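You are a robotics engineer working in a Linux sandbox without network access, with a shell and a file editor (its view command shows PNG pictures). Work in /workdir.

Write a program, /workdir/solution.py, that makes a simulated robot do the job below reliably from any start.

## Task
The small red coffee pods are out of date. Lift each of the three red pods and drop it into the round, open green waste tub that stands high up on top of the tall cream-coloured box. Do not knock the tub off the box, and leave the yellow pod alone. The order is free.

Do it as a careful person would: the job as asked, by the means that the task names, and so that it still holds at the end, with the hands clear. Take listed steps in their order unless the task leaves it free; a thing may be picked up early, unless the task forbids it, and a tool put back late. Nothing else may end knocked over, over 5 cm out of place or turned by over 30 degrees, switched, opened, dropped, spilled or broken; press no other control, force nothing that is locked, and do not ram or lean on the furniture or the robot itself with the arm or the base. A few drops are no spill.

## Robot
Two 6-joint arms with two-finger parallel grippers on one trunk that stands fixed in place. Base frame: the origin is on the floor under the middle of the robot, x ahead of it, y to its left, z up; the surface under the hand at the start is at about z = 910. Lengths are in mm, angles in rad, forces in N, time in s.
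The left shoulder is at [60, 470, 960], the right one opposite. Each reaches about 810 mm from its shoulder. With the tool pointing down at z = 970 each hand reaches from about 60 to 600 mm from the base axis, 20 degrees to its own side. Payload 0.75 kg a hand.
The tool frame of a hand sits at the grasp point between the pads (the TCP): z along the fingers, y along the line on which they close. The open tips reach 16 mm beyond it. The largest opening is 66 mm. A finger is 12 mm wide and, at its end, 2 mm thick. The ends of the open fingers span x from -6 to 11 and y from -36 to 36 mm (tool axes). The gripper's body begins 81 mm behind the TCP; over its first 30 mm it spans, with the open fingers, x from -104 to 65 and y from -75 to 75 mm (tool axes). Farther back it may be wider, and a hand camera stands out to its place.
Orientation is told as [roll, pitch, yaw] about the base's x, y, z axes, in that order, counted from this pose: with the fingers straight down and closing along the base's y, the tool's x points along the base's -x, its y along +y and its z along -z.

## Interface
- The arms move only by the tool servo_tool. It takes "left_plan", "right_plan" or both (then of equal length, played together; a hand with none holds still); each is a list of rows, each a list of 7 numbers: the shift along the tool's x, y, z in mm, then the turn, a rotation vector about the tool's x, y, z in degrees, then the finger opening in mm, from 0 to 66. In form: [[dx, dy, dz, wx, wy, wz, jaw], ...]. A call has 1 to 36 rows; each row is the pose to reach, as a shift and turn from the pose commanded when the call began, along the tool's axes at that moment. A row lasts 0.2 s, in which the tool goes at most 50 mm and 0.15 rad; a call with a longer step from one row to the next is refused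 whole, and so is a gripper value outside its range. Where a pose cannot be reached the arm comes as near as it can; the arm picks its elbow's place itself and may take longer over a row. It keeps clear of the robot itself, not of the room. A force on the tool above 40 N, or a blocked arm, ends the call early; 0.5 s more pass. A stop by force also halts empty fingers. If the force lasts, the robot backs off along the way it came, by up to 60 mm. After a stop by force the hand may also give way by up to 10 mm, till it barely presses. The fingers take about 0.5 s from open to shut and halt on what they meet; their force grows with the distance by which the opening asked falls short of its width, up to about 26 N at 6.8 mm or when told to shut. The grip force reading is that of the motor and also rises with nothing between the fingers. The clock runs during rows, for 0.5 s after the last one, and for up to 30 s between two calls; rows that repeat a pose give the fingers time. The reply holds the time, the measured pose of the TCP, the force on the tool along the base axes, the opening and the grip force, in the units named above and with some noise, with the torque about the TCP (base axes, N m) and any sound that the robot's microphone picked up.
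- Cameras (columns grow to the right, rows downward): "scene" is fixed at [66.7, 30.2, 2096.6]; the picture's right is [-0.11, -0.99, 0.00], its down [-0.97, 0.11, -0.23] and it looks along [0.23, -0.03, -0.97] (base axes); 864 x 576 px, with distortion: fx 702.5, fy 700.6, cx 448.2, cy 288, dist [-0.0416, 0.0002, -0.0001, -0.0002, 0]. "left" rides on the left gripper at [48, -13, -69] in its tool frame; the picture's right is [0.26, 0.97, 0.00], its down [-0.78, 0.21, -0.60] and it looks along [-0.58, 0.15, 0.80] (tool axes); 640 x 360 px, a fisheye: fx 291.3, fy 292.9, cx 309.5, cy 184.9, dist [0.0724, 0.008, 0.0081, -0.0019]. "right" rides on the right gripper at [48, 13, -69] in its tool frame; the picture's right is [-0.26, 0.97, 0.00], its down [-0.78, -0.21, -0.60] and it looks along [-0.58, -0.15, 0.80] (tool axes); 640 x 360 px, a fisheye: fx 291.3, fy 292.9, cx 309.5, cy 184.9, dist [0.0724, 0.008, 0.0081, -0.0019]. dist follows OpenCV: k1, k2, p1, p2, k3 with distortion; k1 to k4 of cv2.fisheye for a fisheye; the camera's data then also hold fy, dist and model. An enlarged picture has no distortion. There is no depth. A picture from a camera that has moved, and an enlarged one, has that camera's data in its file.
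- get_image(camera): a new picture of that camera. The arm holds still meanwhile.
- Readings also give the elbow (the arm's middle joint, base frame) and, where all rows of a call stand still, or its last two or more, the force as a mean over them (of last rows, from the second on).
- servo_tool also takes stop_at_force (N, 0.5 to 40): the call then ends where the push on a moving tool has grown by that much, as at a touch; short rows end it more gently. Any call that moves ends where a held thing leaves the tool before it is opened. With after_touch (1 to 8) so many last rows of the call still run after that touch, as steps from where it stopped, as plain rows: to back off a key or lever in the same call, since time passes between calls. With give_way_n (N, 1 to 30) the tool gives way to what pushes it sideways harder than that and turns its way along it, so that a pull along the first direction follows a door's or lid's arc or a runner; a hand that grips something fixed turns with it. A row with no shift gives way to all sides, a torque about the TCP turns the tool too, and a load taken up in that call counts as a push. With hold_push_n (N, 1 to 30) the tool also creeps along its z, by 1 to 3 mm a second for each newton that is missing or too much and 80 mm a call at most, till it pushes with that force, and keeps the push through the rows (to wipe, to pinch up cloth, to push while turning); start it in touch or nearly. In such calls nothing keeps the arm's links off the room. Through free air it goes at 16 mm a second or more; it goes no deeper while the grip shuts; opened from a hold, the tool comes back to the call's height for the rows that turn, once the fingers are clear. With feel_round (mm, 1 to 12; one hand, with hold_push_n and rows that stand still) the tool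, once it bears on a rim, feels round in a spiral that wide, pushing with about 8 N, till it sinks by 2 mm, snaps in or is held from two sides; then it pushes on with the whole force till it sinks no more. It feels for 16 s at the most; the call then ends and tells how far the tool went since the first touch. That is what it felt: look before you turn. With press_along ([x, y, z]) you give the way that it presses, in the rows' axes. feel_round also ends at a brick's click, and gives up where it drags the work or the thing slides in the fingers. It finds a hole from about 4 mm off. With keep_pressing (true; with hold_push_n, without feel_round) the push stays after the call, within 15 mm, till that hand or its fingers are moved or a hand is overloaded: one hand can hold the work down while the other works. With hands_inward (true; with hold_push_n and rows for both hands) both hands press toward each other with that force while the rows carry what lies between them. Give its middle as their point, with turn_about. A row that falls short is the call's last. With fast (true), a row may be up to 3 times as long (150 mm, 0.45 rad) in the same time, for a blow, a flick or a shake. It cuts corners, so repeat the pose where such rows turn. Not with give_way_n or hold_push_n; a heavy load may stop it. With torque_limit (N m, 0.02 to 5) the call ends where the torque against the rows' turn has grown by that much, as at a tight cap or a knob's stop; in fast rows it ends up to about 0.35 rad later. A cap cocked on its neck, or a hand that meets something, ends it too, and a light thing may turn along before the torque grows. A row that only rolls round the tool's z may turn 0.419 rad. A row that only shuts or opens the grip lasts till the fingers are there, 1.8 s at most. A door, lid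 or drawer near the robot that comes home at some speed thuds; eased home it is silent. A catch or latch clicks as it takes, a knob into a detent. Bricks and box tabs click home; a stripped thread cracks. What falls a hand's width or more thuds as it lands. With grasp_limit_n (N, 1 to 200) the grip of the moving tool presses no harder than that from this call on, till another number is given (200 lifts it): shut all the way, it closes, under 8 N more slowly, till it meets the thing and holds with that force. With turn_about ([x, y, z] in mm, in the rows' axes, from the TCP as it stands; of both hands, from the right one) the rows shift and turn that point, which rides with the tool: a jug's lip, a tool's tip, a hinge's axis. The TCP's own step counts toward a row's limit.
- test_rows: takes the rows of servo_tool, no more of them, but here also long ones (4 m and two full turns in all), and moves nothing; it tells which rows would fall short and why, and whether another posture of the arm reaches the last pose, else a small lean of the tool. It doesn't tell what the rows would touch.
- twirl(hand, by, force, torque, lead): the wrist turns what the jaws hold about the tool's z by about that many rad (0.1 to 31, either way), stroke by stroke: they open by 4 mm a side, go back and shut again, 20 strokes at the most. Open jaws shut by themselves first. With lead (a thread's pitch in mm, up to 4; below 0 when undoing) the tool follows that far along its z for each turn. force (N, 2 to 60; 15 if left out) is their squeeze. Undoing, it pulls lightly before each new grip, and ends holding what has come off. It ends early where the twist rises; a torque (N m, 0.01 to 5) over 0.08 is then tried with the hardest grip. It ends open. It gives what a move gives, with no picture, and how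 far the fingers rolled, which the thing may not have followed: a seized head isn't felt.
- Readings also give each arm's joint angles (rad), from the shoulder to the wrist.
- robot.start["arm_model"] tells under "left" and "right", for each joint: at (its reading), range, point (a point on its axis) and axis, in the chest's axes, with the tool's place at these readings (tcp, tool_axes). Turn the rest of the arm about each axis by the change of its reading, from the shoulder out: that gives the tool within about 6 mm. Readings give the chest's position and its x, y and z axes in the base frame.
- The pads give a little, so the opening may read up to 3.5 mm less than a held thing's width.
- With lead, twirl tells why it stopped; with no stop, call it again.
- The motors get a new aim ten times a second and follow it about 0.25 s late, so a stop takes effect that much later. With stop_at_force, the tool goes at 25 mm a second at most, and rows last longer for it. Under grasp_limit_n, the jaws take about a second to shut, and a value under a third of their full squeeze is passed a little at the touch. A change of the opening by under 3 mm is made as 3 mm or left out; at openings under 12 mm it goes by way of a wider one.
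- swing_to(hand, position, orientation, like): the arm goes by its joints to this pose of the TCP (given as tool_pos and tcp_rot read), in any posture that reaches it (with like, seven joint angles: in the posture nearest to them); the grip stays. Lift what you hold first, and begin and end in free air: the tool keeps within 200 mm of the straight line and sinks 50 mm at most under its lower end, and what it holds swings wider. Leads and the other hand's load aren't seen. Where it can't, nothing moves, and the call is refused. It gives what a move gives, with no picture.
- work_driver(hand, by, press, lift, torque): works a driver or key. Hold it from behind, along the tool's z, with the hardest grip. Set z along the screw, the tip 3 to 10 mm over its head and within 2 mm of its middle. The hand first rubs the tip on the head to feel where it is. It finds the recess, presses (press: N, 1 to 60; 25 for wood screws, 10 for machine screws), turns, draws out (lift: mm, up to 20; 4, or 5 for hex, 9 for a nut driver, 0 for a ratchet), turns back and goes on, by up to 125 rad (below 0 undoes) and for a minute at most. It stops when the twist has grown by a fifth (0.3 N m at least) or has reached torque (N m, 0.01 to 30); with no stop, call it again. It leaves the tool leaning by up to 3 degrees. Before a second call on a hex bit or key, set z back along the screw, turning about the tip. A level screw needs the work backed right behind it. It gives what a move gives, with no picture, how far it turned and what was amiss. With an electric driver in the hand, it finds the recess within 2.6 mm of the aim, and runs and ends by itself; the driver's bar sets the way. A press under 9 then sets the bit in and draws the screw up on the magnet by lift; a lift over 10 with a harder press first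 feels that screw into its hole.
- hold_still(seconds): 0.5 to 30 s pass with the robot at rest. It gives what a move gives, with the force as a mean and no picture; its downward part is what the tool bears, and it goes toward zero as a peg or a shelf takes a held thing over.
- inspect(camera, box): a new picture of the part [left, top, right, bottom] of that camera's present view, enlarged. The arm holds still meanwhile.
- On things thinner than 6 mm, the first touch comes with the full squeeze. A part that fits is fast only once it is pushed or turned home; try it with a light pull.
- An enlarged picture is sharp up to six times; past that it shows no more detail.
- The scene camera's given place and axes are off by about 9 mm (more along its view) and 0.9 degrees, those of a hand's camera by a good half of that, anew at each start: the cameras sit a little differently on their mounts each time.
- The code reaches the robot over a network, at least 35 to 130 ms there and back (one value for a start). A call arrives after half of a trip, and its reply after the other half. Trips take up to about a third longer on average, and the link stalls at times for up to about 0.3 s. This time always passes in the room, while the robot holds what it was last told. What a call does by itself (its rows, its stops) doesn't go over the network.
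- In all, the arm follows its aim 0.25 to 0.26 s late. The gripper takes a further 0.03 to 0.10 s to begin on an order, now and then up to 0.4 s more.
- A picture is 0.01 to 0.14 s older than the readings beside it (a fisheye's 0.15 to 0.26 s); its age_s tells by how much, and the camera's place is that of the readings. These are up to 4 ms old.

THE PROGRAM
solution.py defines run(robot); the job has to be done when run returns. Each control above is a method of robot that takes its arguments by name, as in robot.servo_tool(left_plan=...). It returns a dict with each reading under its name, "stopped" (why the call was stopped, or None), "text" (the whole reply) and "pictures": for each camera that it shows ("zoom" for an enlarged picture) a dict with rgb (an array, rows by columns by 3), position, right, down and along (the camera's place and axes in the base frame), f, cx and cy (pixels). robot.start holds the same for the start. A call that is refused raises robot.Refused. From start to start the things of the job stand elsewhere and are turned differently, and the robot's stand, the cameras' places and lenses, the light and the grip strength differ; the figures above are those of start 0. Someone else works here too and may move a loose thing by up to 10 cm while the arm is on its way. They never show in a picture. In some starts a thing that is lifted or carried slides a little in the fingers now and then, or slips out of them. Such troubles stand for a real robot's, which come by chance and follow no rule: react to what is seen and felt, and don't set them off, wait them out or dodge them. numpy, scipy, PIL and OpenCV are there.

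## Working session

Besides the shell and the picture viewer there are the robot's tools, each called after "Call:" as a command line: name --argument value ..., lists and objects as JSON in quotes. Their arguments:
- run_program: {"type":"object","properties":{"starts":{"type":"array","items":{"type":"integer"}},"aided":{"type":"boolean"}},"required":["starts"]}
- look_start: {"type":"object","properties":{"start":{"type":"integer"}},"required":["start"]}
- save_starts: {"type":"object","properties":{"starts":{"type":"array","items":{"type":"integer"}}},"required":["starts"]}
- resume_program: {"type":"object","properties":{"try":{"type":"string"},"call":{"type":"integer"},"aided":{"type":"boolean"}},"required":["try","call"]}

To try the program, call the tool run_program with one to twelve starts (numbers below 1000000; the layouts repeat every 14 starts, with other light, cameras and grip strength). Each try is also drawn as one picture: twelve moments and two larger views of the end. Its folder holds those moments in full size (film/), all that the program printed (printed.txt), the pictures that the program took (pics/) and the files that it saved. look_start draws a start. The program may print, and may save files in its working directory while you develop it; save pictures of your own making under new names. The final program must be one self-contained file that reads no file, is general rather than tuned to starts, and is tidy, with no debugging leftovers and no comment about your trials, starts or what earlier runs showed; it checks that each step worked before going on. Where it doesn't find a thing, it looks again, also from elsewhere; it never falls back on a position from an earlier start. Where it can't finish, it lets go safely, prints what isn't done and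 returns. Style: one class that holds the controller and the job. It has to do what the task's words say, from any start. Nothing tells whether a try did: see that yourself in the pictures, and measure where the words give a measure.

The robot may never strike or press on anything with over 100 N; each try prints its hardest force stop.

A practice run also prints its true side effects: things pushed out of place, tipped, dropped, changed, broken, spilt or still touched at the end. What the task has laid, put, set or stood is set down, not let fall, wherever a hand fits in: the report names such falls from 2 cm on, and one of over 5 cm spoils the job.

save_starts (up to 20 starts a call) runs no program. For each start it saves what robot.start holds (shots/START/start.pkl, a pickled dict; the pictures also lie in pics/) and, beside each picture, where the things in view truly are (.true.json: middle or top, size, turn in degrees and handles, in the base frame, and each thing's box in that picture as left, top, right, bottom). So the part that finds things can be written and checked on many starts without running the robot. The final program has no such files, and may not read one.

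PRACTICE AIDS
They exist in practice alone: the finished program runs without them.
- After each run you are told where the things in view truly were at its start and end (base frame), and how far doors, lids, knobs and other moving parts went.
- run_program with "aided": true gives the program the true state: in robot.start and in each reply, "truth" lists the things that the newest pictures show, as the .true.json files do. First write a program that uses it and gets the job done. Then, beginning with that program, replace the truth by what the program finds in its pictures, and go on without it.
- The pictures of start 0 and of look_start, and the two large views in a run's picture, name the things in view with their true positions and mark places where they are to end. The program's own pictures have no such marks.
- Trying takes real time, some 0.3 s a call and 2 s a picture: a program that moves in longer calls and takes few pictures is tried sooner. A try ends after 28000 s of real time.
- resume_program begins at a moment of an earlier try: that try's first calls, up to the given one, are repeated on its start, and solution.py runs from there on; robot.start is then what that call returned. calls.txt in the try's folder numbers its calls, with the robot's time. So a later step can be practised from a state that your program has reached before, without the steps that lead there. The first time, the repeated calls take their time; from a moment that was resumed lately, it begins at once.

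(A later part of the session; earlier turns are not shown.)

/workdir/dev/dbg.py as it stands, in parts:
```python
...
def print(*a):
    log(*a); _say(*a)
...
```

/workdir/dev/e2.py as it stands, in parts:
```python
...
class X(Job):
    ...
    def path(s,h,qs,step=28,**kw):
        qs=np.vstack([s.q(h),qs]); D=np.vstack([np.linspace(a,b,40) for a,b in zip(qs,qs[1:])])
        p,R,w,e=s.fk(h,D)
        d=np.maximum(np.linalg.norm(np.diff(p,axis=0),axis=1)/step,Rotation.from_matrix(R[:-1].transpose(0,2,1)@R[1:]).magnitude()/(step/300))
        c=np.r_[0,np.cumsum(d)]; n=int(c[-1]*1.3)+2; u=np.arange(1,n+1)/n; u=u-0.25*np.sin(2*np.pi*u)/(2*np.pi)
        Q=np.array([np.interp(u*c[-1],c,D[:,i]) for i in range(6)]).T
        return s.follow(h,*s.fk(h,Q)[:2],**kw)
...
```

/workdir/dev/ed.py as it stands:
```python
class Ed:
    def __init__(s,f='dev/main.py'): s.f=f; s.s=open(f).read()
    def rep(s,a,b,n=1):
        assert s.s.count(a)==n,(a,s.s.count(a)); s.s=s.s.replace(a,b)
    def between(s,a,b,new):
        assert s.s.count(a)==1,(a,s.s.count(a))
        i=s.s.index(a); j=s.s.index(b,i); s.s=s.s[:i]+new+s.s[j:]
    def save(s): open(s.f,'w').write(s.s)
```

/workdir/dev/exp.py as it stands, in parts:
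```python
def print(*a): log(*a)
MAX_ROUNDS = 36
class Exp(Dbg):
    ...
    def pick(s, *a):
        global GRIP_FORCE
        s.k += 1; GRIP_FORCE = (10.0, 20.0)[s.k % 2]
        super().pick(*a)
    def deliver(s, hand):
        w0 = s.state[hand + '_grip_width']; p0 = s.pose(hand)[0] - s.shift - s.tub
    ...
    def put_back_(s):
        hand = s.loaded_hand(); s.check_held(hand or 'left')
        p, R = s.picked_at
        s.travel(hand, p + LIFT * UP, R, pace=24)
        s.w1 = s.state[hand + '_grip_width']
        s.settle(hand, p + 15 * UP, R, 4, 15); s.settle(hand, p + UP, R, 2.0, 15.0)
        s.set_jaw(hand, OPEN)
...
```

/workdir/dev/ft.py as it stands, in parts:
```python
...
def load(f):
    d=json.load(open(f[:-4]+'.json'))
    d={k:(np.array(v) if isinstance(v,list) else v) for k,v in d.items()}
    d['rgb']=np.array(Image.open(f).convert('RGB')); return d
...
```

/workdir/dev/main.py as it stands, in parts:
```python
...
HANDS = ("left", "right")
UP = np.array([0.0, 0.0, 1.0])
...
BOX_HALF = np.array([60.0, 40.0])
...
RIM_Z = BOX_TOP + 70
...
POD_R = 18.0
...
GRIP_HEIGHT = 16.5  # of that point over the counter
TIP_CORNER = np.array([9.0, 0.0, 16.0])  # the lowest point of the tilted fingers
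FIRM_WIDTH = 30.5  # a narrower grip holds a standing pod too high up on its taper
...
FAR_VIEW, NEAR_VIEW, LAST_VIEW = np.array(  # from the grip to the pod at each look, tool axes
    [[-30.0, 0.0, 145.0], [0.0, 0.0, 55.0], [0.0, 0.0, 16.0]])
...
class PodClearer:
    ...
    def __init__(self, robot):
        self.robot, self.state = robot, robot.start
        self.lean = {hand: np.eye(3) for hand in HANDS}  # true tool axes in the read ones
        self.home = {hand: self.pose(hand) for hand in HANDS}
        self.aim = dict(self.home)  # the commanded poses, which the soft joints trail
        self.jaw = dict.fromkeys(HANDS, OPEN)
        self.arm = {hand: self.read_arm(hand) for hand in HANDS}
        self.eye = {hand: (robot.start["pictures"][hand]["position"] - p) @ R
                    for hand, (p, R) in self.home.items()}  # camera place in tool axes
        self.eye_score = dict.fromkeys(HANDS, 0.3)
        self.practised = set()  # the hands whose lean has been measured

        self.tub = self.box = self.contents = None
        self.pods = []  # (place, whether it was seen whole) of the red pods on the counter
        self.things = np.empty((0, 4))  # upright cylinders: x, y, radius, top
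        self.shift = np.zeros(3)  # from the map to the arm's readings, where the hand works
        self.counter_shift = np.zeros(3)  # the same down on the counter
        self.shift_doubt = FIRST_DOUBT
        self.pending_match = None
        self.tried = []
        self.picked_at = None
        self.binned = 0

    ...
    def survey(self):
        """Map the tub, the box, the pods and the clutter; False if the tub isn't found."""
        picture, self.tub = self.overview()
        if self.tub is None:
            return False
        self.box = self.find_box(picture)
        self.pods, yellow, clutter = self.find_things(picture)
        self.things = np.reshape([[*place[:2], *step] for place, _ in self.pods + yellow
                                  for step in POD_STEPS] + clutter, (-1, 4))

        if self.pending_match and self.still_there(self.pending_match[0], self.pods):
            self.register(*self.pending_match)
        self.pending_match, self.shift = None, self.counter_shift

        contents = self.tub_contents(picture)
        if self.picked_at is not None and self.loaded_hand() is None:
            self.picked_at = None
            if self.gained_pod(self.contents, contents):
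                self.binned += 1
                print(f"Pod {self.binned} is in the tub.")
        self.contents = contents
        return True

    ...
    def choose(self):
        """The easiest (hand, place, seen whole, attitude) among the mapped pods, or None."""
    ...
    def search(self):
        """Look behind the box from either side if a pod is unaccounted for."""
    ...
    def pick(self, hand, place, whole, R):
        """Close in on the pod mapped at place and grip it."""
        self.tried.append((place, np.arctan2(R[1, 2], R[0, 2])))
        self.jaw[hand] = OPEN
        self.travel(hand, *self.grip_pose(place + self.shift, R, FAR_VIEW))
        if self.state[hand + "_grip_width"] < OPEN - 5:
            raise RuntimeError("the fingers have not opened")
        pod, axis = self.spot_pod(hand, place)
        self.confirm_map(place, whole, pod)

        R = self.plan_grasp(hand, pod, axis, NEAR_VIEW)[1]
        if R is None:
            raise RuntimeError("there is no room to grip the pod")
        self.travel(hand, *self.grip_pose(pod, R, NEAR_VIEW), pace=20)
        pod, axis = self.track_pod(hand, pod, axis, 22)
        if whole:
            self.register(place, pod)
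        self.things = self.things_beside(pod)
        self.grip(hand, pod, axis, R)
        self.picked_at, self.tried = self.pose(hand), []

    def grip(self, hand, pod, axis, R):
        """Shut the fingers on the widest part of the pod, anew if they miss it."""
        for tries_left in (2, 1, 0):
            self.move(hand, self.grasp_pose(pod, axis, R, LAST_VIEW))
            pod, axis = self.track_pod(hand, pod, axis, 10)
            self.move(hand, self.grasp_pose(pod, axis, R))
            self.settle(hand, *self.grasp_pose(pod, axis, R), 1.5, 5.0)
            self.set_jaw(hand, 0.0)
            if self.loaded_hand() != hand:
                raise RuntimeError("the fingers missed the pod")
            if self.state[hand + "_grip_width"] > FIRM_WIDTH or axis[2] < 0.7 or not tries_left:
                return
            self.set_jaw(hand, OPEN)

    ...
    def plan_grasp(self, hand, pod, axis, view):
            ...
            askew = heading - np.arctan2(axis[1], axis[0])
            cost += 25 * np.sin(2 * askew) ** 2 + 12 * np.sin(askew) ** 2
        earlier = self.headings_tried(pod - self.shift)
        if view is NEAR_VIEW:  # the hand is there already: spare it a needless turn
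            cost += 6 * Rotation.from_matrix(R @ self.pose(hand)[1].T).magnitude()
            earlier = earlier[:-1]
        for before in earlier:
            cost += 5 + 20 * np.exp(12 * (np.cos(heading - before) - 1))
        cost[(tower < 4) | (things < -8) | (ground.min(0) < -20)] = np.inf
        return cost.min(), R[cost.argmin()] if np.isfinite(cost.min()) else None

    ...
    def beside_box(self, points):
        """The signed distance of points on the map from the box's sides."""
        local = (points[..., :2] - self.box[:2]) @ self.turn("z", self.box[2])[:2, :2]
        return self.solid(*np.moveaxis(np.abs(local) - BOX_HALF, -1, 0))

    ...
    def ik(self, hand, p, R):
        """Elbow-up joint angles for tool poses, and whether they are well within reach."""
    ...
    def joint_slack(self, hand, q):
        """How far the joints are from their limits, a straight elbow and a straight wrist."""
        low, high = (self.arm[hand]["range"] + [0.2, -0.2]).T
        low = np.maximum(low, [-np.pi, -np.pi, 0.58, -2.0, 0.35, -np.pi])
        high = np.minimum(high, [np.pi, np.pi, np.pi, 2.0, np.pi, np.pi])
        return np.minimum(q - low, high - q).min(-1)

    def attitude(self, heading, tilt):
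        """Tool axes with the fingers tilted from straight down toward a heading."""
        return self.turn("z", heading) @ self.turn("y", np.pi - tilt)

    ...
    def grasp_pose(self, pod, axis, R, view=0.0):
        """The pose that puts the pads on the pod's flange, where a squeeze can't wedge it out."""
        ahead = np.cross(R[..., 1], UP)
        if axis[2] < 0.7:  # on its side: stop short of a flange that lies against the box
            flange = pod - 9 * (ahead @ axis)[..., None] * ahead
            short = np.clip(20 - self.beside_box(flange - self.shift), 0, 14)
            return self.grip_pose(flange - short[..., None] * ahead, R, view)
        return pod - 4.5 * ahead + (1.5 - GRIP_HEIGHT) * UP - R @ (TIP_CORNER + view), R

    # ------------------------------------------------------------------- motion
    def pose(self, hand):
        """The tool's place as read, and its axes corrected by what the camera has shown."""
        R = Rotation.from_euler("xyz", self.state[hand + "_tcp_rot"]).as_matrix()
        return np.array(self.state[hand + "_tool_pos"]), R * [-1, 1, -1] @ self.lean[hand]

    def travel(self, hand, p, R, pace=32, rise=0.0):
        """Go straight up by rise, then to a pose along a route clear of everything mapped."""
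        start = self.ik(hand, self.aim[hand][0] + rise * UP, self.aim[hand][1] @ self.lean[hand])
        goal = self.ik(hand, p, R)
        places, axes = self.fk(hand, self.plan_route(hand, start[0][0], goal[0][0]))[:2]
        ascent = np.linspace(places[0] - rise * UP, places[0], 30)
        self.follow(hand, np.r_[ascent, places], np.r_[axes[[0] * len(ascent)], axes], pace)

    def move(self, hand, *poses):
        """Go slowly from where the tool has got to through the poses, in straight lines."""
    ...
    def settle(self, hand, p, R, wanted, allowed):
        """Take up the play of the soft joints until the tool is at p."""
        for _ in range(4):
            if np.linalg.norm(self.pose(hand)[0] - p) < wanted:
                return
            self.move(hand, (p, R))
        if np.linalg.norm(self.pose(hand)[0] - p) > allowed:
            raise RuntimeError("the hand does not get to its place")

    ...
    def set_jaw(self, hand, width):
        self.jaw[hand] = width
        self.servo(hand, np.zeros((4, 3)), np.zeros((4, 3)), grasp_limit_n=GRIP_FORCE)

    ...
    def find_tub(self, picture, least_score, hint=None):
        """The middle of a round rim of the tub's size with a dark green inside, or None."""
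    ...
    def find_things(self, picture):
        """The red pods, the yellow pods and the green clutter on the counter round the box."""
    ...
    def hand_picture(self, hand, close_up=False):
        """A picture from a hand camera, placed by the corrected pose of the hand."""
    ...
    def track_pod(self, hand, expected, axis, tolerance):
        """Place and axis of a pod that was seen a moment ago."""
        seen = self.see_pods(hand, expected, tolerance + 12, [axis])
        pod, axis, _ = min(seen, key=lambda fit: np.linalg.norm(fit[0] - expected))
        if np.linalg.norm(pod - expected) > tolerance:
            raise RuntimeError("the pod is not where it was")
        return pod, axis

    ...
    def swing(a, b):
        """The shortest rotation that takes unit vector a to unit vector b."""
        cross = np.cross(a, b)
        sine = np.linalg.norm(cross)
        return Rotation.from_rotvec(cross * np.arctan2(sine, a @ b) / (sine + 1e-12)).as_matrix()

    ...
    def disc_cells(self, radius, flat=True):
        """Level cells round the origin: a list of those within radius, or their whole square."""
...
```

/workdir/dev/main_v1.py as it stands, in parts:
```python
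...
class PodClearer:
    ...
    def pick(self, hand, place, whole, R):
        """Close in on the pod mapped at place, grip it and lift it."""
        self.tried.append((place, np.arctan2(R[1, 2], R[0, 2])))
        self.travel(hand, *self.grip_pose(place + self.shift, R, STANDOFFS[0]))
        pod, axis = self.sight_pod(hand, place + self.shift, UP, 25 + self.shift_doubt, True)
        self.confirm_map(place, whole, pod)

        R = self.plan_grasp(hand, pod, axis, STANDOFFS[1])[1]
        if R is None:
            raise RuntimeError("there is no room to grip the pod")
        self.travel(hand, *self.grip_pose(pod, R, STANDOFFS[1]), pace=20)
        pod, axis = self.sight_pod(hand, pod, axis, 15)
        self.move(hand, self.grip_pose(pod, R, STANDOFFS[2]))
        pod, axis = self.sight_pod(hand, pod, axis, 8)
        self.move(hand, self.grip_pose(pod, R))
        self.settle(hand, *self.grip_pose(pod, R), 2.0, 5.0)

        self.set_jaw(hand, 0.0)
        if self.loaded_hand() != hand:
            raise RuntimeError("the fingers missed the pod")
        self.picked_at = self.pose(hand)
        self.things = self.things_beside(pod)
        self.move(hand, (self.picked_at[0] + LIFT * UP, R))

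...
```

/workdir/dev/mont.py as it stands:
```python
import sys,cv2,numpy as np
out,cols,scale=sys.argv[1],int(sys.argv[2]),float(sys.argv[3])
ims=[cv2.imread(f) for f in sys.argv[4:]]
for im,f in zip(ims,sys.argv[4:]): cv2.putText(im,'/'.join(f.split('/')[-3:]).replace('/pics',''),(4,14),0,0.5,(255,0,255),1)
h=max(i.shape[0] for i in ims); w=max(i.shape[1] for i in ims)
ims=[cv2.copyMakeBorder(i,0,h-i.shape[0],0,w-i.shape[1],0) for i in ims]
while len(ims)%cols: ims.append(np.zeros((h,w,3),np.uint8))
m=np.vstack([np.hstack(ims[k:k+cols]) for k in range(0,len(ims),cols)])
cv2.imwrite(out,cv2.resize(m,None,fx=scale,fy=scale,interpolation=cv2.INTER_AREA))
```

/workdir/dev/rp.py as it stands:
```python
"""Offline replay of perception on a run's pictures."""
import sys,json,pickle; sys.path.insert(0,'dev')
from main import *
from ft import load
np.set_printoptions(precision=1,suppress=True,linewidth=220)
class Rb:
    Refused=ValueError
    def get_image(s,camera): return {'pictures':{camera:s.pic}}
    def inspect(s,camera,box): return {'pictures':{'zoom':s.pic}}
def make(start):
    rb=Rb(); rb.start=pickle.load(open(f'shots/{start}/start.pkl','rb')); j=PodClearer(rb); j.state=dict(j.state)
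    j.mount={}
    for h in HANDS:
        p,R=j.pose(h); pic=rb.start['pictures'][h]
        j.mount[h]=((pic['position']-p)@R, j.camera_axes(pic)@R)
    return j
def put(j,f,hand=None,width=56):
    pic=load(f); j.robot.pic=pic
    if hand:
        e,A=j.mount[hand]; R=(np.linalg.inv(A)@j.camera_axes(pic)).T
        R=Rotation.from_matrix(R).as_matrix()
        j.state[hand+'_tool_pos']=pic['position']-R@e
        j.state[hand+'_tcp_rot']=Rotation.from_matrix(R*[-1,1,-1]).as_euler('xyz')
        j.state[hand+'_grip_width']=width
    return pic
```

View /workdir/runs/024_start305/film.png

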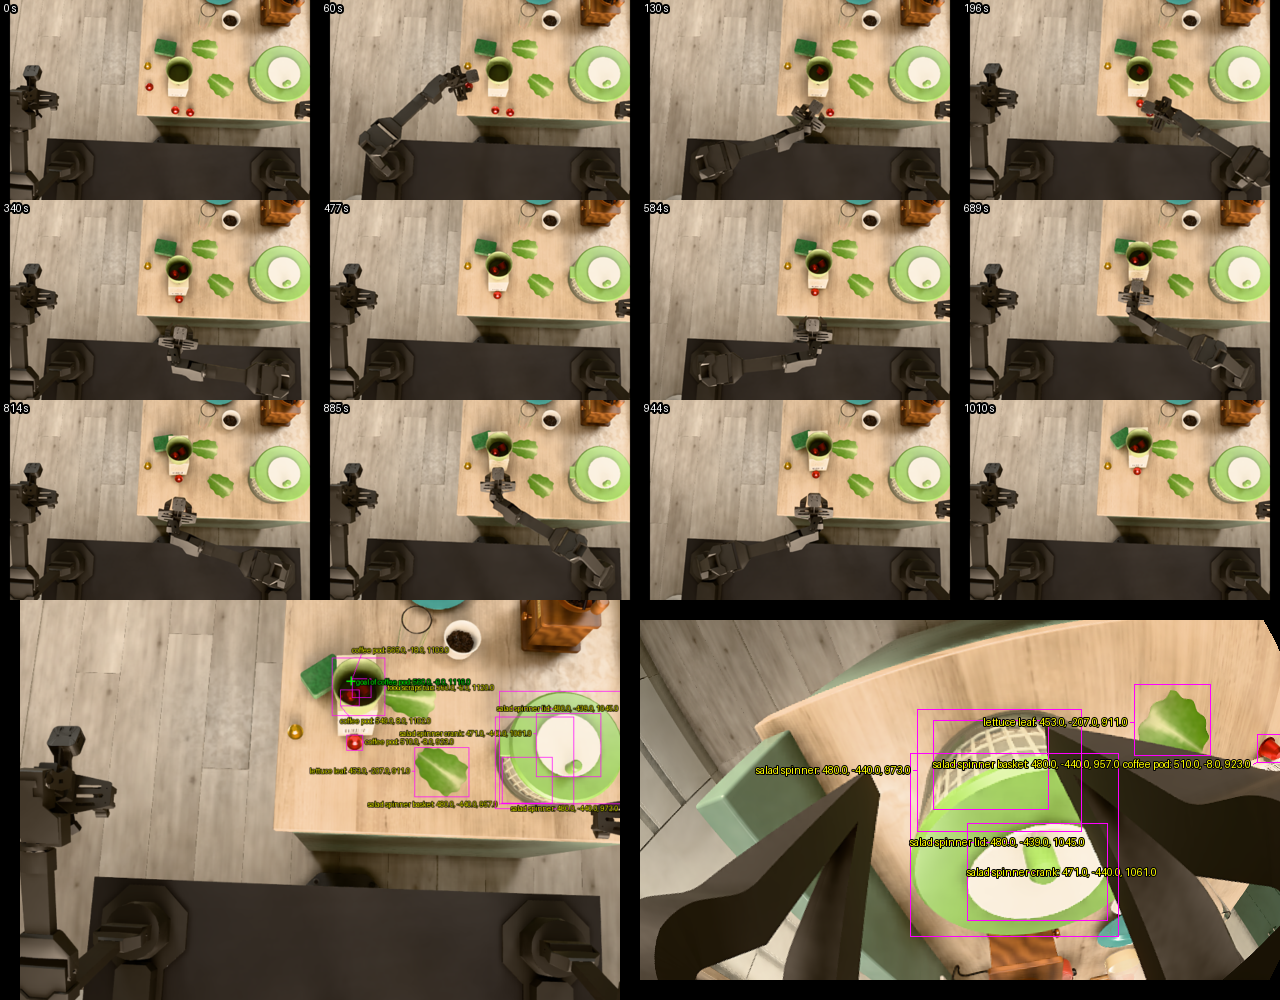

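```bash
cd /workdir && python3 - <<'EOF'
import glob,re,numpy as np
D=[]
for f in glob.glob('runs/024*/debug.txt'):
    for l in open(f):
        if l.startswith('DEPTH'):
            t=int(re.search(r' t(\d+)',l)[1])
            for m in re.finditer(r'([+-][\d.]+)/([+-][\d.]+) w([\d.]+) d([+-][\d.]+)',l): D.append([t,*map(float,m.groups())])
D=np.array(D); print(len(D))
for ts in ((25,),(30,35),(40,),(45,),(50,)):
    s=np.isin(D[:,0],ts)&(D[:,2]<2); row=[]
    for a,b in ((-5,-1),(-1,1),(1,2.5),(2.5,4),(4,5.5),(5.5,6.7),(6.7,9)):
        k=s&(D[:,1]>=a)&(D[:,1]<b)
        row.append('%g..%g n%d w%.1f(%.1f) d%+.1f'%(a,b,k.sum(),D[k,3].mean(),D[k,3].min(),D[k,4].mean()) if k.any() else '-')
    print(ts,' | '.join(row))
EOF
grep -B6 "does not get" runs/024_start306/debug.txt | grep "   t " | sed 's/  */ /g; s/gaps.*q3/q3/' | head -14 | cut -c1-150; tail -12 runs/024_start310/debug.txt | cut -c1-130; P=runs/024_start310/pics; python3 dev/mont.py /tmp/m.png 2 0.7 $(ls $P/*.png | tail -4)
```

```text
128
(25,) -5..-1 n3 w31.8(31.5) d+0.3 | -1..1 n3 w32.2(32.2) d+0.4 | - | 2.5..4 n3 w32.0(31.5) d+0.8 | - | 5.5..6.7 n1 w32.2(32.2) d-0.3 | 6.7..9 n2 w30.8(30.7) d-1.2
(30, 35) -5..-1 n5 w31.8(31.0) d+0.3 | -1..1 n3 w31.8(31.2) d-0.1 | 1..2.5 n2 w32.2(32.0) d-0.1 | 2.5..4 n4 w32.2(31.5) d+0.4 | 4..5.5 n1 w31.8(31.8) d-0.4 | 5.5..6.7 n4 w31.1(28.7) d-0.7 | -
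(40,) -5..-1 n3 w30.8(30.7) d+2.1 | -1..1 n3 w30.9(30.2) d+2.8 | - | 2.5..4 n3 w32.4(32.2) d+0.1 | 4..5.5 n1 w32.3(32.3) d-0.6 | 5.5..6.7 n2 w31.0(30.4) d-1.1 | -
(45,) -5..-1 n10 w28.5(25.4) d+4.1 | -1..1 n6 w30.1(27.2) d+3.5 | 1..2.5 n2 w31.1(29.6) d+2.9 | 2.5..4 n6 w32.2(30.7) d-0.1 | 4..5.5 n4 w32.1(31.5) d-0.4 | 5.5..6.7 n4 w32.0(31.5) d+0.1 | 6.7..9 n5 w31.6(30.9) d-0.0
(50,) -5..-1 n9 w28.4(26.6) d+4.3 | -1..1 n6 w30.4(29.6) d+1.1 | 1..2.5 n4 w31.2(30.7) d+0.7 | 2.5..4 n7 w31.7(29.7) d+0.9 | 4..5.5 n4 w32.1(31.3) d+0.6 | 5.5..6.7 n8 w31.4(31.0) d-0.6 | 6.7..9 n3 w31.4(30.4) d+0.0
 t 52.4 l to [503.3 121.7 931.9] err [-3.8 2. -0.2] [0.4 0.8 0.2] F [-1.9, 1.4, -4.9] w 55.8 q3 1.40
 t 53.7 l to [503.3 121.7 931.9] err [-0.5 0.8 1.8] [ 0.1 -0.3 -0.2] F [-7.4, 5.5, -5.2] w 55.8 q3 1.40
 t 55.1 l to [503.3 121.7 931.9] err [-0.5 -0.4 2.8] [-0.4 -0.2 -0.1] F [-7.7, 5.4, -3.1] w 55.8 q3 1.40
 t 56.4 l to [503.3 121.7 931.9] err [ 1.2 -1.1 5.3] [-0.4 -0.5 -0.1] F [-11.7, 10.2, -5.1] w 55.8 q3 1.39
 t 57.8 l to [503.3 121.7 931.9] err [ 1.4 -1.1 5.4] [-0.4 -0.5 -0.1] F [-2.9, 1.9, 0.9] w 55.8 q3 1.39
 t 225.3 l to [501. 123.4 931.7] err [-1.7 2.7 0. ] [ 0.4 0.1 -0.1] F [8.5, -6.3, -1.9] w 56.0 q3 1.51
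 t 226.6 l to [501. 123.4 931.7] err [-1.1 1. 2.3] [0. 0.1 0. ] F [-2.2, 0.9, -3.3] w 56.0 q3 1.50
 t 228.0 l to [501. 123.4 931.7] err [-0.8 0.9 3.1] [-0. 0. 0.] F [-8.9, 5.4, -1.9] w 56.0 q3 1.50
 t 229.3 l to [501. 123.4 931.7] err [1.8 0.3 4.5] [-0.3 -0.7 0. ] F [-6.9, 6.8, -0.5] w 56.0 q3 1.50
 t 230.7 l to [501. 123.4 931.7] err [ 1.7 -1. 4.8] [-0.6 -0.6 0.1] F [-9.0, 7.5, -1.4] w 56.0 q3 1.50
 t 388.0 l to [395.8 -45.6 934.4] err [-5. 0.6 -1. ] [ 0.5 0.5 -0.2] F [8.6, -25.1, 1.5] w 56.0 q3 0.99
 t 389.4 l to [395.8 -45.6 934.4] err [-3.7 -0.9 -0.4] [ 0. 0.3 -0.5] F [-0.5, -1.0, -3.0] w 56.2 q3 0.99
 t 390.7 l to [395.8 -45.6 934.4] err [0.1 0.1 2.8] [-0.2 -0.2 -0.2] F [-6.7, 17.3, -3.7] w 56.2 q3 0.98
 t 392.1 l to [395.8 -45.6 934.4] err [0.4 0.1 3.2] [-0.3 -0.2 -0.1] F [-3.9, 8.9, -1.3] w 56.2 q3 0.98
   t 416.8 l to [ 447.7  -64.2 1191.3] err [-6.   4.7 21.1] [-1.5 -0.9  0. ] F [-14.3, 20.5, -12.3] w 31.3 gaps [ 40.4 278.8  87.5
   t 418.6 l to [ 447.7  -64.2 1191.3] err [-1.   0.4  3.9] [-0.6 -0.7 -0. ] F [0.6, -3.5, 7.5] w 31.3 gaps [ 23.  262.9  84.3] q3
   jaw 56.0 56.3 0.0
   t 423.4 l to [ 394.8    5.1 1207.6] err [  5.3  -3.1 -17.1] [1.5 0.9 0.2] F [12.6, -15.2, 8.8] w 56.3 gaps [ 47.9 266.7 131.5] 
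   t 429.1 l to [ 300.5  470.3 1158.2] err [ 4.4  2.4 -5.3] [-1.3  0.1 -0.1] F [11.9, -0.7, 7.7] w 56.3 gaps [448.4 460.   60.1] q
Pod 2 is in the tub.
SURVEY [ 446.  -64. 1155.] [446. -64.   3.] [] shift [  1.9 -17.5  -7.6] red 1892
   t 433.5 l to [ 240.4  282.2 1325. ] err [ 3.4  4.3 -4.6] [-0.   0.8  0.5] F [2.6, 0.4, -5.2] w 56.3 gaps [389.8 460.  148.1] q3
   t 437.7 l to [ 300.5  470.3 1158.2] err [-1.2  2.9  1.8] [-1.4 -1.2 -0.2] F [0.5, -1.4, 4.3] w 56.3 gaps [455.1 460.   70.7] q3
   t 441.9 r to [ 240.1 -282.  1325. ] err [ 4.4  2.4 -6.9] [-1.3  1.2 -0.6] F [2.1, -0.5, -8.5] w 56.0 gaps [271.8 265.2 146.2] q
   t 446.2 r to [ 300.1 -470.  1158.3] err [-0.3  1.9  3.4] [ 0.2 -0.8  0.5] F [0.6, 2.1, 5.7] w 56.0 gaps [297.1  88.5  78.6] q3 
Not done: 2 of 3 red pods were seen to land in the tub and 0 are seen outside it.
```

View /tmp/m.png

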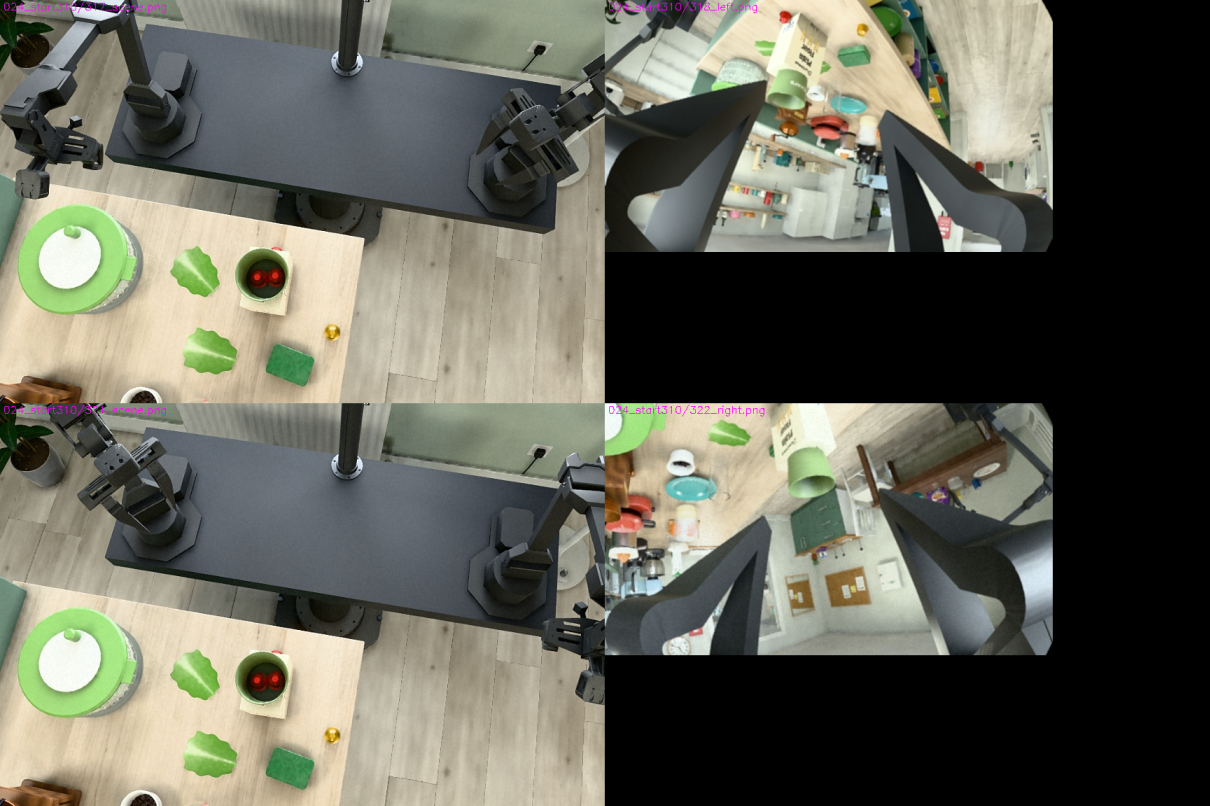

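```bash
cd /workdir && python3 - <<'EOF'
import sys; sys.path.insert(0,'dev')
from ed import Ed
e=Ed()
e.rep("""        return pod - 4.5 * ahead + (1.5 - GRIP_HEIGHT) * UP - R @ (TIP_CORNER + view), R
""","""        lead = 10.5 * np.linalg.norm(R[..., :2, 2], axis=-1, keepdims=True) - 7  # grows with tilt
        return pod + lead * ahead + (1.5 - GRIP_HEIGHT) * UP - R @ (TIP_CORNER + view), R
""")
e.between('''    def grip(self, hand, pod, axis, R):''','''            self.set_jaw(hand, 0.0)''',
'''    def grip(self, hand, pod, axis, R):
        """Shut the fingers on the widest part of the pod, anew if it gives way before them."""
        ahead, lead = np.cross(R[:, 1], UP), 0.0
        for attempt in range(3):
            self.move(hand, self.grasp_pose(pod, axis, R, LAST_VIEW))
            before, (pod, axis) = pod, self.track_pod(hand, pod, axis, 12)
            if attempt:  # a pod that was squeezed out ahead has been taken too short
                lead += np.clip(0.5 * (pod - before) @ ahead, -2, 2.5)
            grasp = self.grasp_pose(pod + lead * ahead, axis, R)
            self.move(hand, grasp)
            self.settle(hand, *grasp, 1.5, 5.0)
''')
e.rep("""            if self.state[hand + "_grip_width"] > FIRM_WIDTH or axis[2] < 0.7 or not tries_left:
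""","""            if self.state[hand + "_grip_width"] > FIRM_WIDTH or axis[2] < 0.7 or attempt == 2:
""")
e.rep("        self.picked_at, self.tried = self.pose(hand), []\n","        self.picked_at = self.pose(hand)\n")
e.rep("                self.binned += 1\n","                self.binned, self.tried = self.binned + 1, []\n")
e.rep("""        for _ in range(4):
            if np.linalg.norm(self.pose(hand)[0] - p) < wanted:""","""        for _ in range(5):
            if np.linalg.norm(self.pose(hand)[0] - p) < wanted:""")
e.rep("""        cost[(tower < 4) | (things < -8) | (ground.min(0) < -20)] = np.inf
""","""        least_gap = np.clip(self.beside_box(pod - self.shift) - 14, 0, 4)
        cost[(tower < least_gap) | (things < -8) | (ground.min(0) < -20)] = np.inf
""")
e.save()
EOF
cat > /tmp/t6.py <<'EOF'
import sys,glob; sys.path.insert(0,'dev')
from rp import *
j=make(305); P='runs/024_start310/pics/'
put(j,P+'317_scene.png'); j.survey(); j.shift=np.array([1.9,-17.5,-7.6]); print(j.tub,j.box,j.pods)
pic=load(P+'318_left.png'); print(pic['position'])
for lean in ([0,0,0],):
    found=j.find_things(dict(pic,position=pic['position']-j.shift))[0]; print(found,[j.beside_box(p) for p,_ in found])
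for h in HANDS:
  for z in (130,170):
    for t in (.3,.4,.5,.6,.7):
        place=j.home[h][0]*[.8,.6,0]+(RIM_Z+z)*UP
        print(h[0],z,t,'%.2f'%j.joint_slack(h,j.ik(h,place,j.attitude(-np.sign(place[1])*.9,t))[0])[0],end=' | ')
    print()
EOF
python3 /tmp/t6.py; grep " lean " runs/024_start310/debug.txt | tail -1; awk 'length>100' dev/main.py
```

```text
[ 446.  -64. 1155.] [446. -67.   0.] []
[ 183.   339.5 1348.9]
[(array([381.5, -16.6, 926.5]), np.True_)] [np.float64(11.374300857635156)]
l 130 0.3 -0.05 | l 130 0.4 0.07 | l 130 0.5 0.20 | l 130 0.6 0.32 | l 130 0.7 0.44 | 
l 170 0.3 -0.27 | l 170 0.4 -0.12 | l 170 0.5 0.02 | l 170 0.6 0.16 | l 170 0.7 0.30 | 
r 130 0.3 -0.05 | r 130 0.4 0.07 | r 130 0.5 0.19 | r 130 0.6 0.32 | r 130 0.7 0.44 | 
r 170 0.3 -0.27 | r 170 0.4 -0.12 | r 170 0.5 0.02 | r 170 0.6 0.16 | r 170 0.7 0.30 | 
  pod [447.9  -4.8 918.6] dev [-24.5 -13.4 -12.8] lean [ 1.  -4.1 -0.4] eye [ 47.  -14.2 -65.2] 0.66
```

```bash
cd /workdir && cat > /tmp/t6.py <<'EOF'
import sys,glob,os; sys.path.insert(0,'dev')
from rp import *
j=make(305)
for f in sorted(glob.glob('runs/0[12]*/pics/*_left.json')+glob.glob('runs/0[12]*/pics/*_right.json')):
    d=json.load(open(f))
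    if abs(d['position'][2]-1345)>25 or abs(d['position'][1])<300: continue
    n=int(os.path.basename(f)[:3]); sc=os.path.dirname(f)+'/%03d_scene.png'%(n-1)
    if not os.path.exists(sc): continue
    j.tub=j.find_tub(load(sc),.45)
    if j.tub is None: continue
    pic=load(f[:-5]+'.png'); out=[]
    for th in (.45,.35,.25,.15,.1,0):
        seen=j.find_tub(pic,th)
        if seen is not None: break
    turn=j.swing(seen-pic['position'],j.tub-pic['position'])
    v=dict(pic,**{k:turn@pic[k] for k in ('right','down','along')})
    a,b=j.find_things(load(sc)),j.find_things(v)
    print(f[5:-5].replace('/pics',''),th,(seen-j.tub)[:2],'scene',[(p-j.tub)[:2].round().tolist() for p,_ in a[0]+a[1]],'side',[(p-j.tub)[:2].round().tolist() for p,_ in b[0]+b[1]])
EOF
python3 /tmp/t6.py | cut -c1-200 | tail -14
```

```text
012_start200/129_right 0.45 [30. 28.] scene [[-124.0, 25.0], [75.0, 137.0]] side [[-117.0, 45.0]]
012_start200/138_left 0.25 [-12.   8.] scene [[-124.0, 25.0], [75.0, 137.0]] side [[-118.0, 33.0], [263.0, 222.0], [293.0, 197.0], [-14.0, 217.0], [88.0, 136.0], [143.0, 218.0], [172.0, 201.0]]
012_start200/142_right 0.45 [30. 28.] scene [[-124.0, 25.0], [75.0, 137.0]] side [[-116.0, 47.0]]
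012_start200/151_left 0.25 [-12.   8.] scene [[-124.0, 25.0], [75.0, 137.0]] side [[-119.0, 33.0], [290.0, 198.0], [-108.0, 12.0], [255.0, 225.0], [-15.0, 217.0], [89.0, 135.0], [145.0, 219.0], [175.0
012_start200/155_right 0.45 [30. 28.] scene [[-124.0, 25.0], [75.0, 137.0]] side [[-117.0, 45.0]]
012_start200/167_left 0.25 [ 238. -206.] scene [[-124.0, 25.0], [75.0, 137.0]] side [[283.0, -188.0], [-206.0, 95.0], [214.0, 279.0], [139.0, 237.0], [306.0, -176.0], [-99.0, 254.0], [-22.0, 181.0], [
012_start200/171_right 0.45 [30. 26.] scene [[-124.0, 25.0], [75.0, 137.0]] side [[-118.0, 47.0]]
012_start210/088_left 0.25 [ 376. -158.] scene [[75.0, 137.0]] side [[118.0, 169.0], [216.0, 174.0], [18.0, -324.0], [256.0, 134.0], [-61.0, 162.0], [288.0, 124.0]]
012_start210/093_right 0.25 [18. -2.] scene [[75.0, 137.0]] side []
015_start208/531_left 0.25 [ 146. -308.] scene [[81.0, 144.0]] side [[46.0, 272.0], [-59.0, 316.0]]
015_start208/535_right 0.25 [ 44. -16.] scene [[81.0, 144.0]] side []
019_start310/072_left 0.15 [294. -50.] scene [[82.0, 145.0]] side [[187.0, 210.0], [-238.0, 18.0], [236.0, 165.0], [271.0, 159.0], [-76.0, 143.0]]
024_start310/318_left 0.15 [304. -50.] scene [[80.0, 155.0]] side [[-245.0, 37.0], [186.0, 215.0], [232.0, 170.0], [267.0, 164.0], [-82.0, 152.0]]
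024_start310/322_right 0.1 [  2. -36.] scene [[80.0, 155.0]] side []
```

```bash
cd /workdir && python3 - <<'EOF'
import sys; sys.path.insert(0,'dev')
from ed import Ed
e=Ed()
e.rep("""            self.pods = [(place, False) for place, _ in found
""","""            self.pods = [(self.off_box(place), False) for place, _ in found
""")
e.rep("""        place = self.home[hand][0] * [0.8, 0.6, 0] + (RIM_Z + 170) * UP
        self.travel(hand, place, self.attitude(-np.sign(place[1]) * 0.9, 0.7))
""","""        place = self.home[hand][0] * [0.8, 0.6, 0] + (RIM_Z + 140) * UP
        self.travel(hand, place, self.attitude(-np.sign(place[1]) * 0.9, 0.45))
""")
e.rep("""    def thing_gaps(self, points, things):
""","""    def off_box(self, place):
        \"\"\"The spot nearest to place where a pod has room beside the box.\"\"\"
        spots = place + self.disc_cells(BOX_HALF[1] + 2 * POD_R)
        spots = spots[self.beside_box(spots) > POD_R]
        return spots[np.linalg.norm(spots - place, axis=1).argmin()]

    def thing_gaps(self, points, things):
""")
e.save()
EOF
cat > /tmp/t6.py <<'EOF'
import sys,glob; sys.path.insert(0,'dev')
from rp import *
j=make(310); P='runs/024_start310/pics/'
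put(j,P+'317_scene.png'); j.survey(); j.shift=np.array([1.9,-17.5,-7.6]); print(j.tub,j.box,j.pods)
j.lean['left']=Rotation.from_rotvec([1,-4.1,-.4],degrees=True).as_matrix(); j.eye['left']=np.array([47,-14.2,-65.2])
put(j,P+'318_left.png','left'); pic=j.hand_picture('left')
found=j.find_things(dict(pic,position=pic['position']-j.shift))[0]; print(found,[j.off_box(p) for p,_ in found])
for pods in ([(p,False) for p,_ in found],[(j.off_box(p),False) for p,_ in found]):
    j.pods=pods; print(j.choose())
for f in (.2,.1,.05,.02):
    k=j.find_pods; j.find_pods=lambda m,l:k(m,f); print(f,j.find_things(load(P+'317_scene.png'))[0]); j.find_pods=k
EOF
ls shots/310 2>/dev/null
```

```text
(no output)
```

Call:
save_starts --starts '[310]'

```text
shots/310: start.pkl, pics/000_scene.true.json, pics/000_right.true.json, pics/000_left.true.json
```

```bash
cd /workdir && python3 /tmp/t6.py
```

```text
[ 446.  -64. 1155.] [446. -67.   0.] []
[(array([405.5, -70.4, 926.5]), np.False_), (array([417.6, -92.4, 926.5]), np.False_)] [array([367.5, -70.4, 926.5]), array([ 417.6, -126.4,  926.5])]
None
('right', array([367.5, -70.4, 926.5]), False, array([[-0.7,  0. ,  0.7],
       [ 0. ,  1. ,  0. ],
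       [-0.7,  0. , -0.7]]))
0.2 []
0.1 []
0.05 [(array([353.5, -68.5, 926.5]), np.False_)]
0.02 [(array([353.5, -68.5, 926.5]), np.False_)]
```

```bash
cd /workdir && python3 - <<'EOF'
import sys; sys.path.insert(0,'dev')
from ed import Ed
e=Ed('dev/exp.py')
e.rep("MAX_ROUNDS = 36","MAX_ROUNDS = 20")
e.rep("s.settle(hand, p + UP, R, 2.0, 15.0)","s.move(hand, (p + 2 * UP, R))")
e.rep("        super().pick(*a)\n","        super().pick(*a); s.tried = []\n")
e.save()
EOF
cat dev/main.py dev/dbg.py dev/exp.py > solution.py; python3 -c "import solution"; cp dev/main.py dev/main_v7.py
```

```text
(no output)
```

Call:
run_program --starts '[303,305,218,213]'

```text
start 303: the program ran to its end; ended at 996 s after 358 calls; force stops 0; side effects: none; picture: runs/026_start303/film.png
truly, at the start (base frame, mm): coffee pod middle [295.0, -15.0, 923.0], turned -169.0 degrees; food scraps tub middle [400.0, -60.0, 1120.0], turned 180.0 degrees; coffee pod middle [455.0, 29.0, 923.0], turned 172.0 degrees; coffee pod middle [328.0, 88.0, 923.0], turned -93.0 degrees; salad spinner crank middle [421.0, -490.0, 1061.0], turned to -0.0 degrees (shut 0.0, open 360.0); salad spinner lid middle [430.0, -489.0, 1045.0], turned to -0.0 degrees (shut 0.0, open 100.0); salad spinner basket middle [430.0, -490.0, 957.0], turned to 0.0 degrees (shut 0.0, open 360.0); salad spinner middle [430.0, -490.0, 973.0], turned -180.0 degrees; lettuce leaf middle [403.0, -257.0, 911.0], its own corners [[453.0, -222.0, 911.0], [418.0, -197.0, 911.0], [339.0, -274.0, 911.0], [409.0, -321.0, 912.0]], 100% lying open; coffee mill crank middle [704.0, -520.0, 1146.0], turned to 0.0 degrees (shut 0.0, open 360.0)
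truly, at the end (base frame, mm): coffee pod middle [295.0, -105.0, 923.0], turned -160.0 degrees; food scraps tub middle [400.0, -60.0, 1120.0], turned 180.0 degrees; coffee pod middle [457.0, 44.0, 923.0], turned -174.0 degrees; coffee pod middle [340.0, 90.0, 923.0], turned -99.0 degrees; salad spinner crank middle [421.0, -490.0, 1061.0], turned to -0.0 degrees (shut 0.0, open 360.0); salad spinner lid middle [430.0, -489.0, 1045.0], turned to -0.0 degrees (shut 0.0, open 100.0); salad spinner basket middle [430.0, -490.0, 957.0], turned to 0.0 degrees (shut 0.0, open 360.0); salad spinner middle [430.0, -490.0, 973.0], turned -180.0 degrees; lettuce leaf middle [403.0, -257.0, 911.0], its own corners [[453.0, -222.0, 911.0], [418.0, -197.0, 911.0], [339.0, -274.0, 911.0], [409.0, -321.0, 912.0]], 100% lying open; coffee mill crank middle [704.0, -520.0, 1146.0], turned to 0.0 degrees (shut 0.0, open 360.0)
truly, parts that move: salad spinner crank turns from 0 (shut) to 360 (open) degrees: -0 at the start, -0 to -0 on the way, -0 at the end; salad spinner lid turns from 0 (shut) to 100 (open) degrees: -0 at the start, -0 to -0 on the way, -0 at the end; salad spinner basket turns from 0 (shut) to 360 (open) degrees: 0 at the start, 0 to 0 on the way, 0 at the end; coffee mill crank turns from 0 (shut) to 360 (open) degrees: 0 at the start, 0 to 0 on the way, 0 at the end; fourth yellow food tub lid turns from 0 (shut) to 115 (open) degrees: -0 at the start, -0 to -0 on the way, -0 at the end

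start 305: the program ran to its end; ended at 1027 s after 389 calls; force stops 0; side effects: none; picture: runs/026_start305/film.png
truly, at the start (base frame, mm): coffee pod middle [319.0, -72.0, 923.0], turned 34.0 degrees; food scraps tub middle [450.0, -10.0, 1120.0], turned 180.0 degrees; coffee pod middle [430.0, 117.0, 923.0], turned -78.0 degrees; coffee pod middle [327.0, -5.0, 923.0], turned 65.0 degrees; salad spinner crank middle [471.0, -440.0, 1061.0], turned to -0.0 degrees (shut 0.0, open 360.0); salad spinner lid middle [480.0, -439.0, 1045.0], turned to -0.0 degrees (shut 0.0, open 100.0); salad spinner basket middle [480.0, -440.0, 957.0], turned to 0.0 degrees (shut 0.0, open 360.0); salad spinner middle [480.0, -440.0, 973.0], turned -180.0 degrees; lettuce leaf middle [453.0, -207.0, 911.0], its own corners [[503.0, -172.0, 911.0], [468.0, -147.0, 911.0], [389.0, -224.0, 911.0], [459.0, -271.0, 912.0]], 100% lying open
truly, at the end (base frame, mm): coffee pod middle [313.0, -73.0, 923.0], turned 23.0 degrees; food scraps tub middle [450.0, -10.0, 1120.0], turned 180.0 degrees; coffee pod middle [426.0, 122.0, 923.0], turned -82.0 degrees; coffee pod middle [323.0, -9.0, 923.0], turned 61.0 degrees; salad spinner crank middle [471.0, -440.0, 1061.0], turned to -0.0 degrees (shut 0.0, open 360.0); salad spinner lid middle [480.0, -439.0, 1045.0], turned to -0.0 degrees (shut 0.0, open 100.0); salad spinner basket middle [480.0, -440.0, 957.0], turned to 0.0 degrees (shut 0.0, open 360.0); salad spinner middle [480.0, -440.0, 973.0], turned -180.0 degrees; lettuce leaf middle [453.0, -207.0, 911.0], its own corners [[503.0, -172.0, 911.0], [468.0, -147.0, 911.0], [389.0, -224.0, 911.0], [459.0, -271.0, 912.0]], 100% lying open
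truly, parts that move: salad spinner crank turns from 0 (shut) to 360 (open) degrees: -0 at the start, -0 to -0 on the way, -0 at the end; salad spinner lid turns from 0 (shut) to 100 (open) degrees: -0 at the start, -0 to -0 on the way, -0 at the end; salad spinner basket turns from 0 (shut) to 360 (open) degrees: 0 at the start, 0 to 0 on the way, 0 at the end; coffee mill crank turns from 0 (shut) to 360 (open) degrees: 0 at the start, 0 to 0 on the way, 0 at the end; fourth yellow food tub lid turns from 0 (shut) to 115 (open) degrees: -0 at the start, -0 to -0 on the way, -0 at the end

start 218: the program ran to its end; ended at 883 s after 342 calls; force stops 0; side effects: none; picture: runs/026_start218/film.png
truly, at the start (base frame, mm): coffee pod middle [392.0, -54.0, 923.0], turned -147.0 degrees; food scraps tub middle [500.0, -60.0, 1120.0], turned 180.0 degrees; coffee pod middle [518.0, 94.0, 923.0], turned -115.0 degrees; coffee pod middle [435.0, 57.0, 923.0], turned 28.0 degrees; salad spinner crank middle [521.0, -490.0, 1061.0], turned to -0.0 degrees (shut 0.0, open 360.0); salad spinner lid middle [530.0, -489.0, 1045.0], turned to -0.0 degrees (shut 0.0, open 100.0); salad spinner basket middle [530.0, -490.0, 957.0], turned to 0.0 degrees (shut 0.0, open 360.0); salad spinner middle [530.0, -490.0, 973.0], turned -180.0 degrees; lettuce leaf middle [503.0, -257.0, 911.0], its own corners [[553.0, -222.0, 911.0], [518.0, -197.0, 911.0], [439.0, -274.0, 911.0], [509.0, -321.0, 912.0]], 100% lying open
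truly, at the end (base frame, mm): coffee pod middle [402.0, -83.0, 924.0], turned -70.0 degrees; food scraps tub middle [500.0, -60.0, 1120.0], turned 180.0 degrees; coffee pod middle [527.0, 99.0, 923.0], turned -105.0 degrees; coffee pod middle [523.0, 35.0, 923.0], turned 145.0 degrees; salad spinner crank middle [521.0, -490.0, 1061.0], turned to -0.0 degrees (shut 0.0, open 360.0); salad spinner lid middle [530.0, -489.0, 1045.0], turned to -0.0 degrees (shut 0.0, open 100.0); salad spinner basket middle [530.0, -490.0, 957.0], turned to 0.0 degrees (shut 0.0, open 360.0); salad spinner middle [530.0, -490.0, 973.0], turned -180.0 degrees; lettuce leaf middle [503.0, -257.0, 911.0], its own corners [[553.0, -222.0, 911.0], [518.0, -197.0, 911.0], [439.0, -274.0, 911.0], [509.0, -321.0, 912.0]], 100% lying open
truly, parts that move: salad spinner crank turns from 0 (shut) to 360 (open) degrees: -0 at the start, -0 to -0 on the way, -0 at the end; salad spinner lid turns from 0 (shut) to 100 (open) degrees: -0 at the start, -0 to -0 on the way, -0 at the end; salad spinner basket turns from 0 (shut) to 360 (open) degrees: 0 at the start, 0 to 0 on the way, 0 at the end; fourth yellow food tub lid turns from 0 (shut) to 115 (open) degrees: -0 at the start, -0 to -0 on the way, -0 at the end

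start 213: the program ran to its end; ended at 588 s after 223 calls; force stops 0; side effects: pod decaf on the floor; lettuce leaf was pushed out of place; picture: runs/026_start213/film.png
truly, at the start (base frame, mm): coffee pod middle [315.0, 23.0, 923.0], turned 7.0 degrees; food scraps tub middle [450.0, -10.0, 1120.0], turned 180.0 degrees; coffee pod middle [407.0, 116.0, 923.0], turned -23.0 degrees; coffee pod middle [332.0, 137.0, 923.0], turned 59.0 degrees; salad spinner crank middle [471.0, -440.0, 1061.0], turned to -0.0 degrees (shut 0.0, open 360.0); salad spinner lid middle [480.0, -439.0, 1045.0], turned to -0.0 degrees (shut 0.0, open 100.0); salad spinner basket middle [480.0, -440.0, 957.0], turned to 0.0 degrees (shut 0.0, open 360.0); salad spinner middle [480.0, -440.0, 973.0], turned -180.0 degrees; lettuce leaf middle [453.0, -207.0, 911.0], its own corners [[503.0, -172.0, 911.0], [468.0, -147.0, 911.0], [389.0, -224.0, 911.0], [459.0, -271.0, 912.0]], 100% lying open
truly, at the end (base frame, mm): coffee pod middle [17.0, -211.0, 59.0], turned -170.0 degrees; food scraps tub middle [450.0, -10.0, 1120.0], turned -180.0 degrees; coffee pod middle [469.0, 277.0, 13.0], turned -173.0 degrees; coffee pod middle [460.0, -200.0, 924.0], turned -81.0 degrees; salad spinner crank middle [471.0, -440.0, 1061.0], turned to -0.0 degrees (shut 0.0, open 360.0); salad spinner lid middle [480.0, -439.0, 1045.0], turned to -0.0 degrees (shut 0.0, open 100.0); salad spinner basket middle [480.0, -440.0, 957.0], turned to 0.0 degrees (shut 0.0, open 360.0); salad spinner middle [480.0, -440.0, 973.0], turned -180.0 degrees; lettuce leaf middle [443.0, -154.0, 912.0], its own corners [[481.0, -110.0, 910.0], [440.0, -97.0, 911.0], [387.0, -174.0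, 911.0], [461.0, -216.0, 911.0]], 100% lying open
truly, parts that move: salad spinner crank turns from 0 (shut) to 360 (open) degrees: -0 at the start, -0 to -0 on the way, -0 at the end; salad spinner lid turns from 0 (shut) to 100 (open) degrees: -0 at the start, -0 to -0 on the way, -0 at the end; salad spinner basket turns from 0 (shut) to 360 (open) degrees: 0 at the start, 0 to 0 on the way, 0 at the end; fourth yellow food tub lid turns from 0 (shut) to 115 (open) degrees: -0 at the start, -0 to -0 on the way, -0 at the end; coffee mill crank turns from 0 (shut) to 360 (open) degrees: 0 at the start, 0 to 0 on the way, 0 at the end
```

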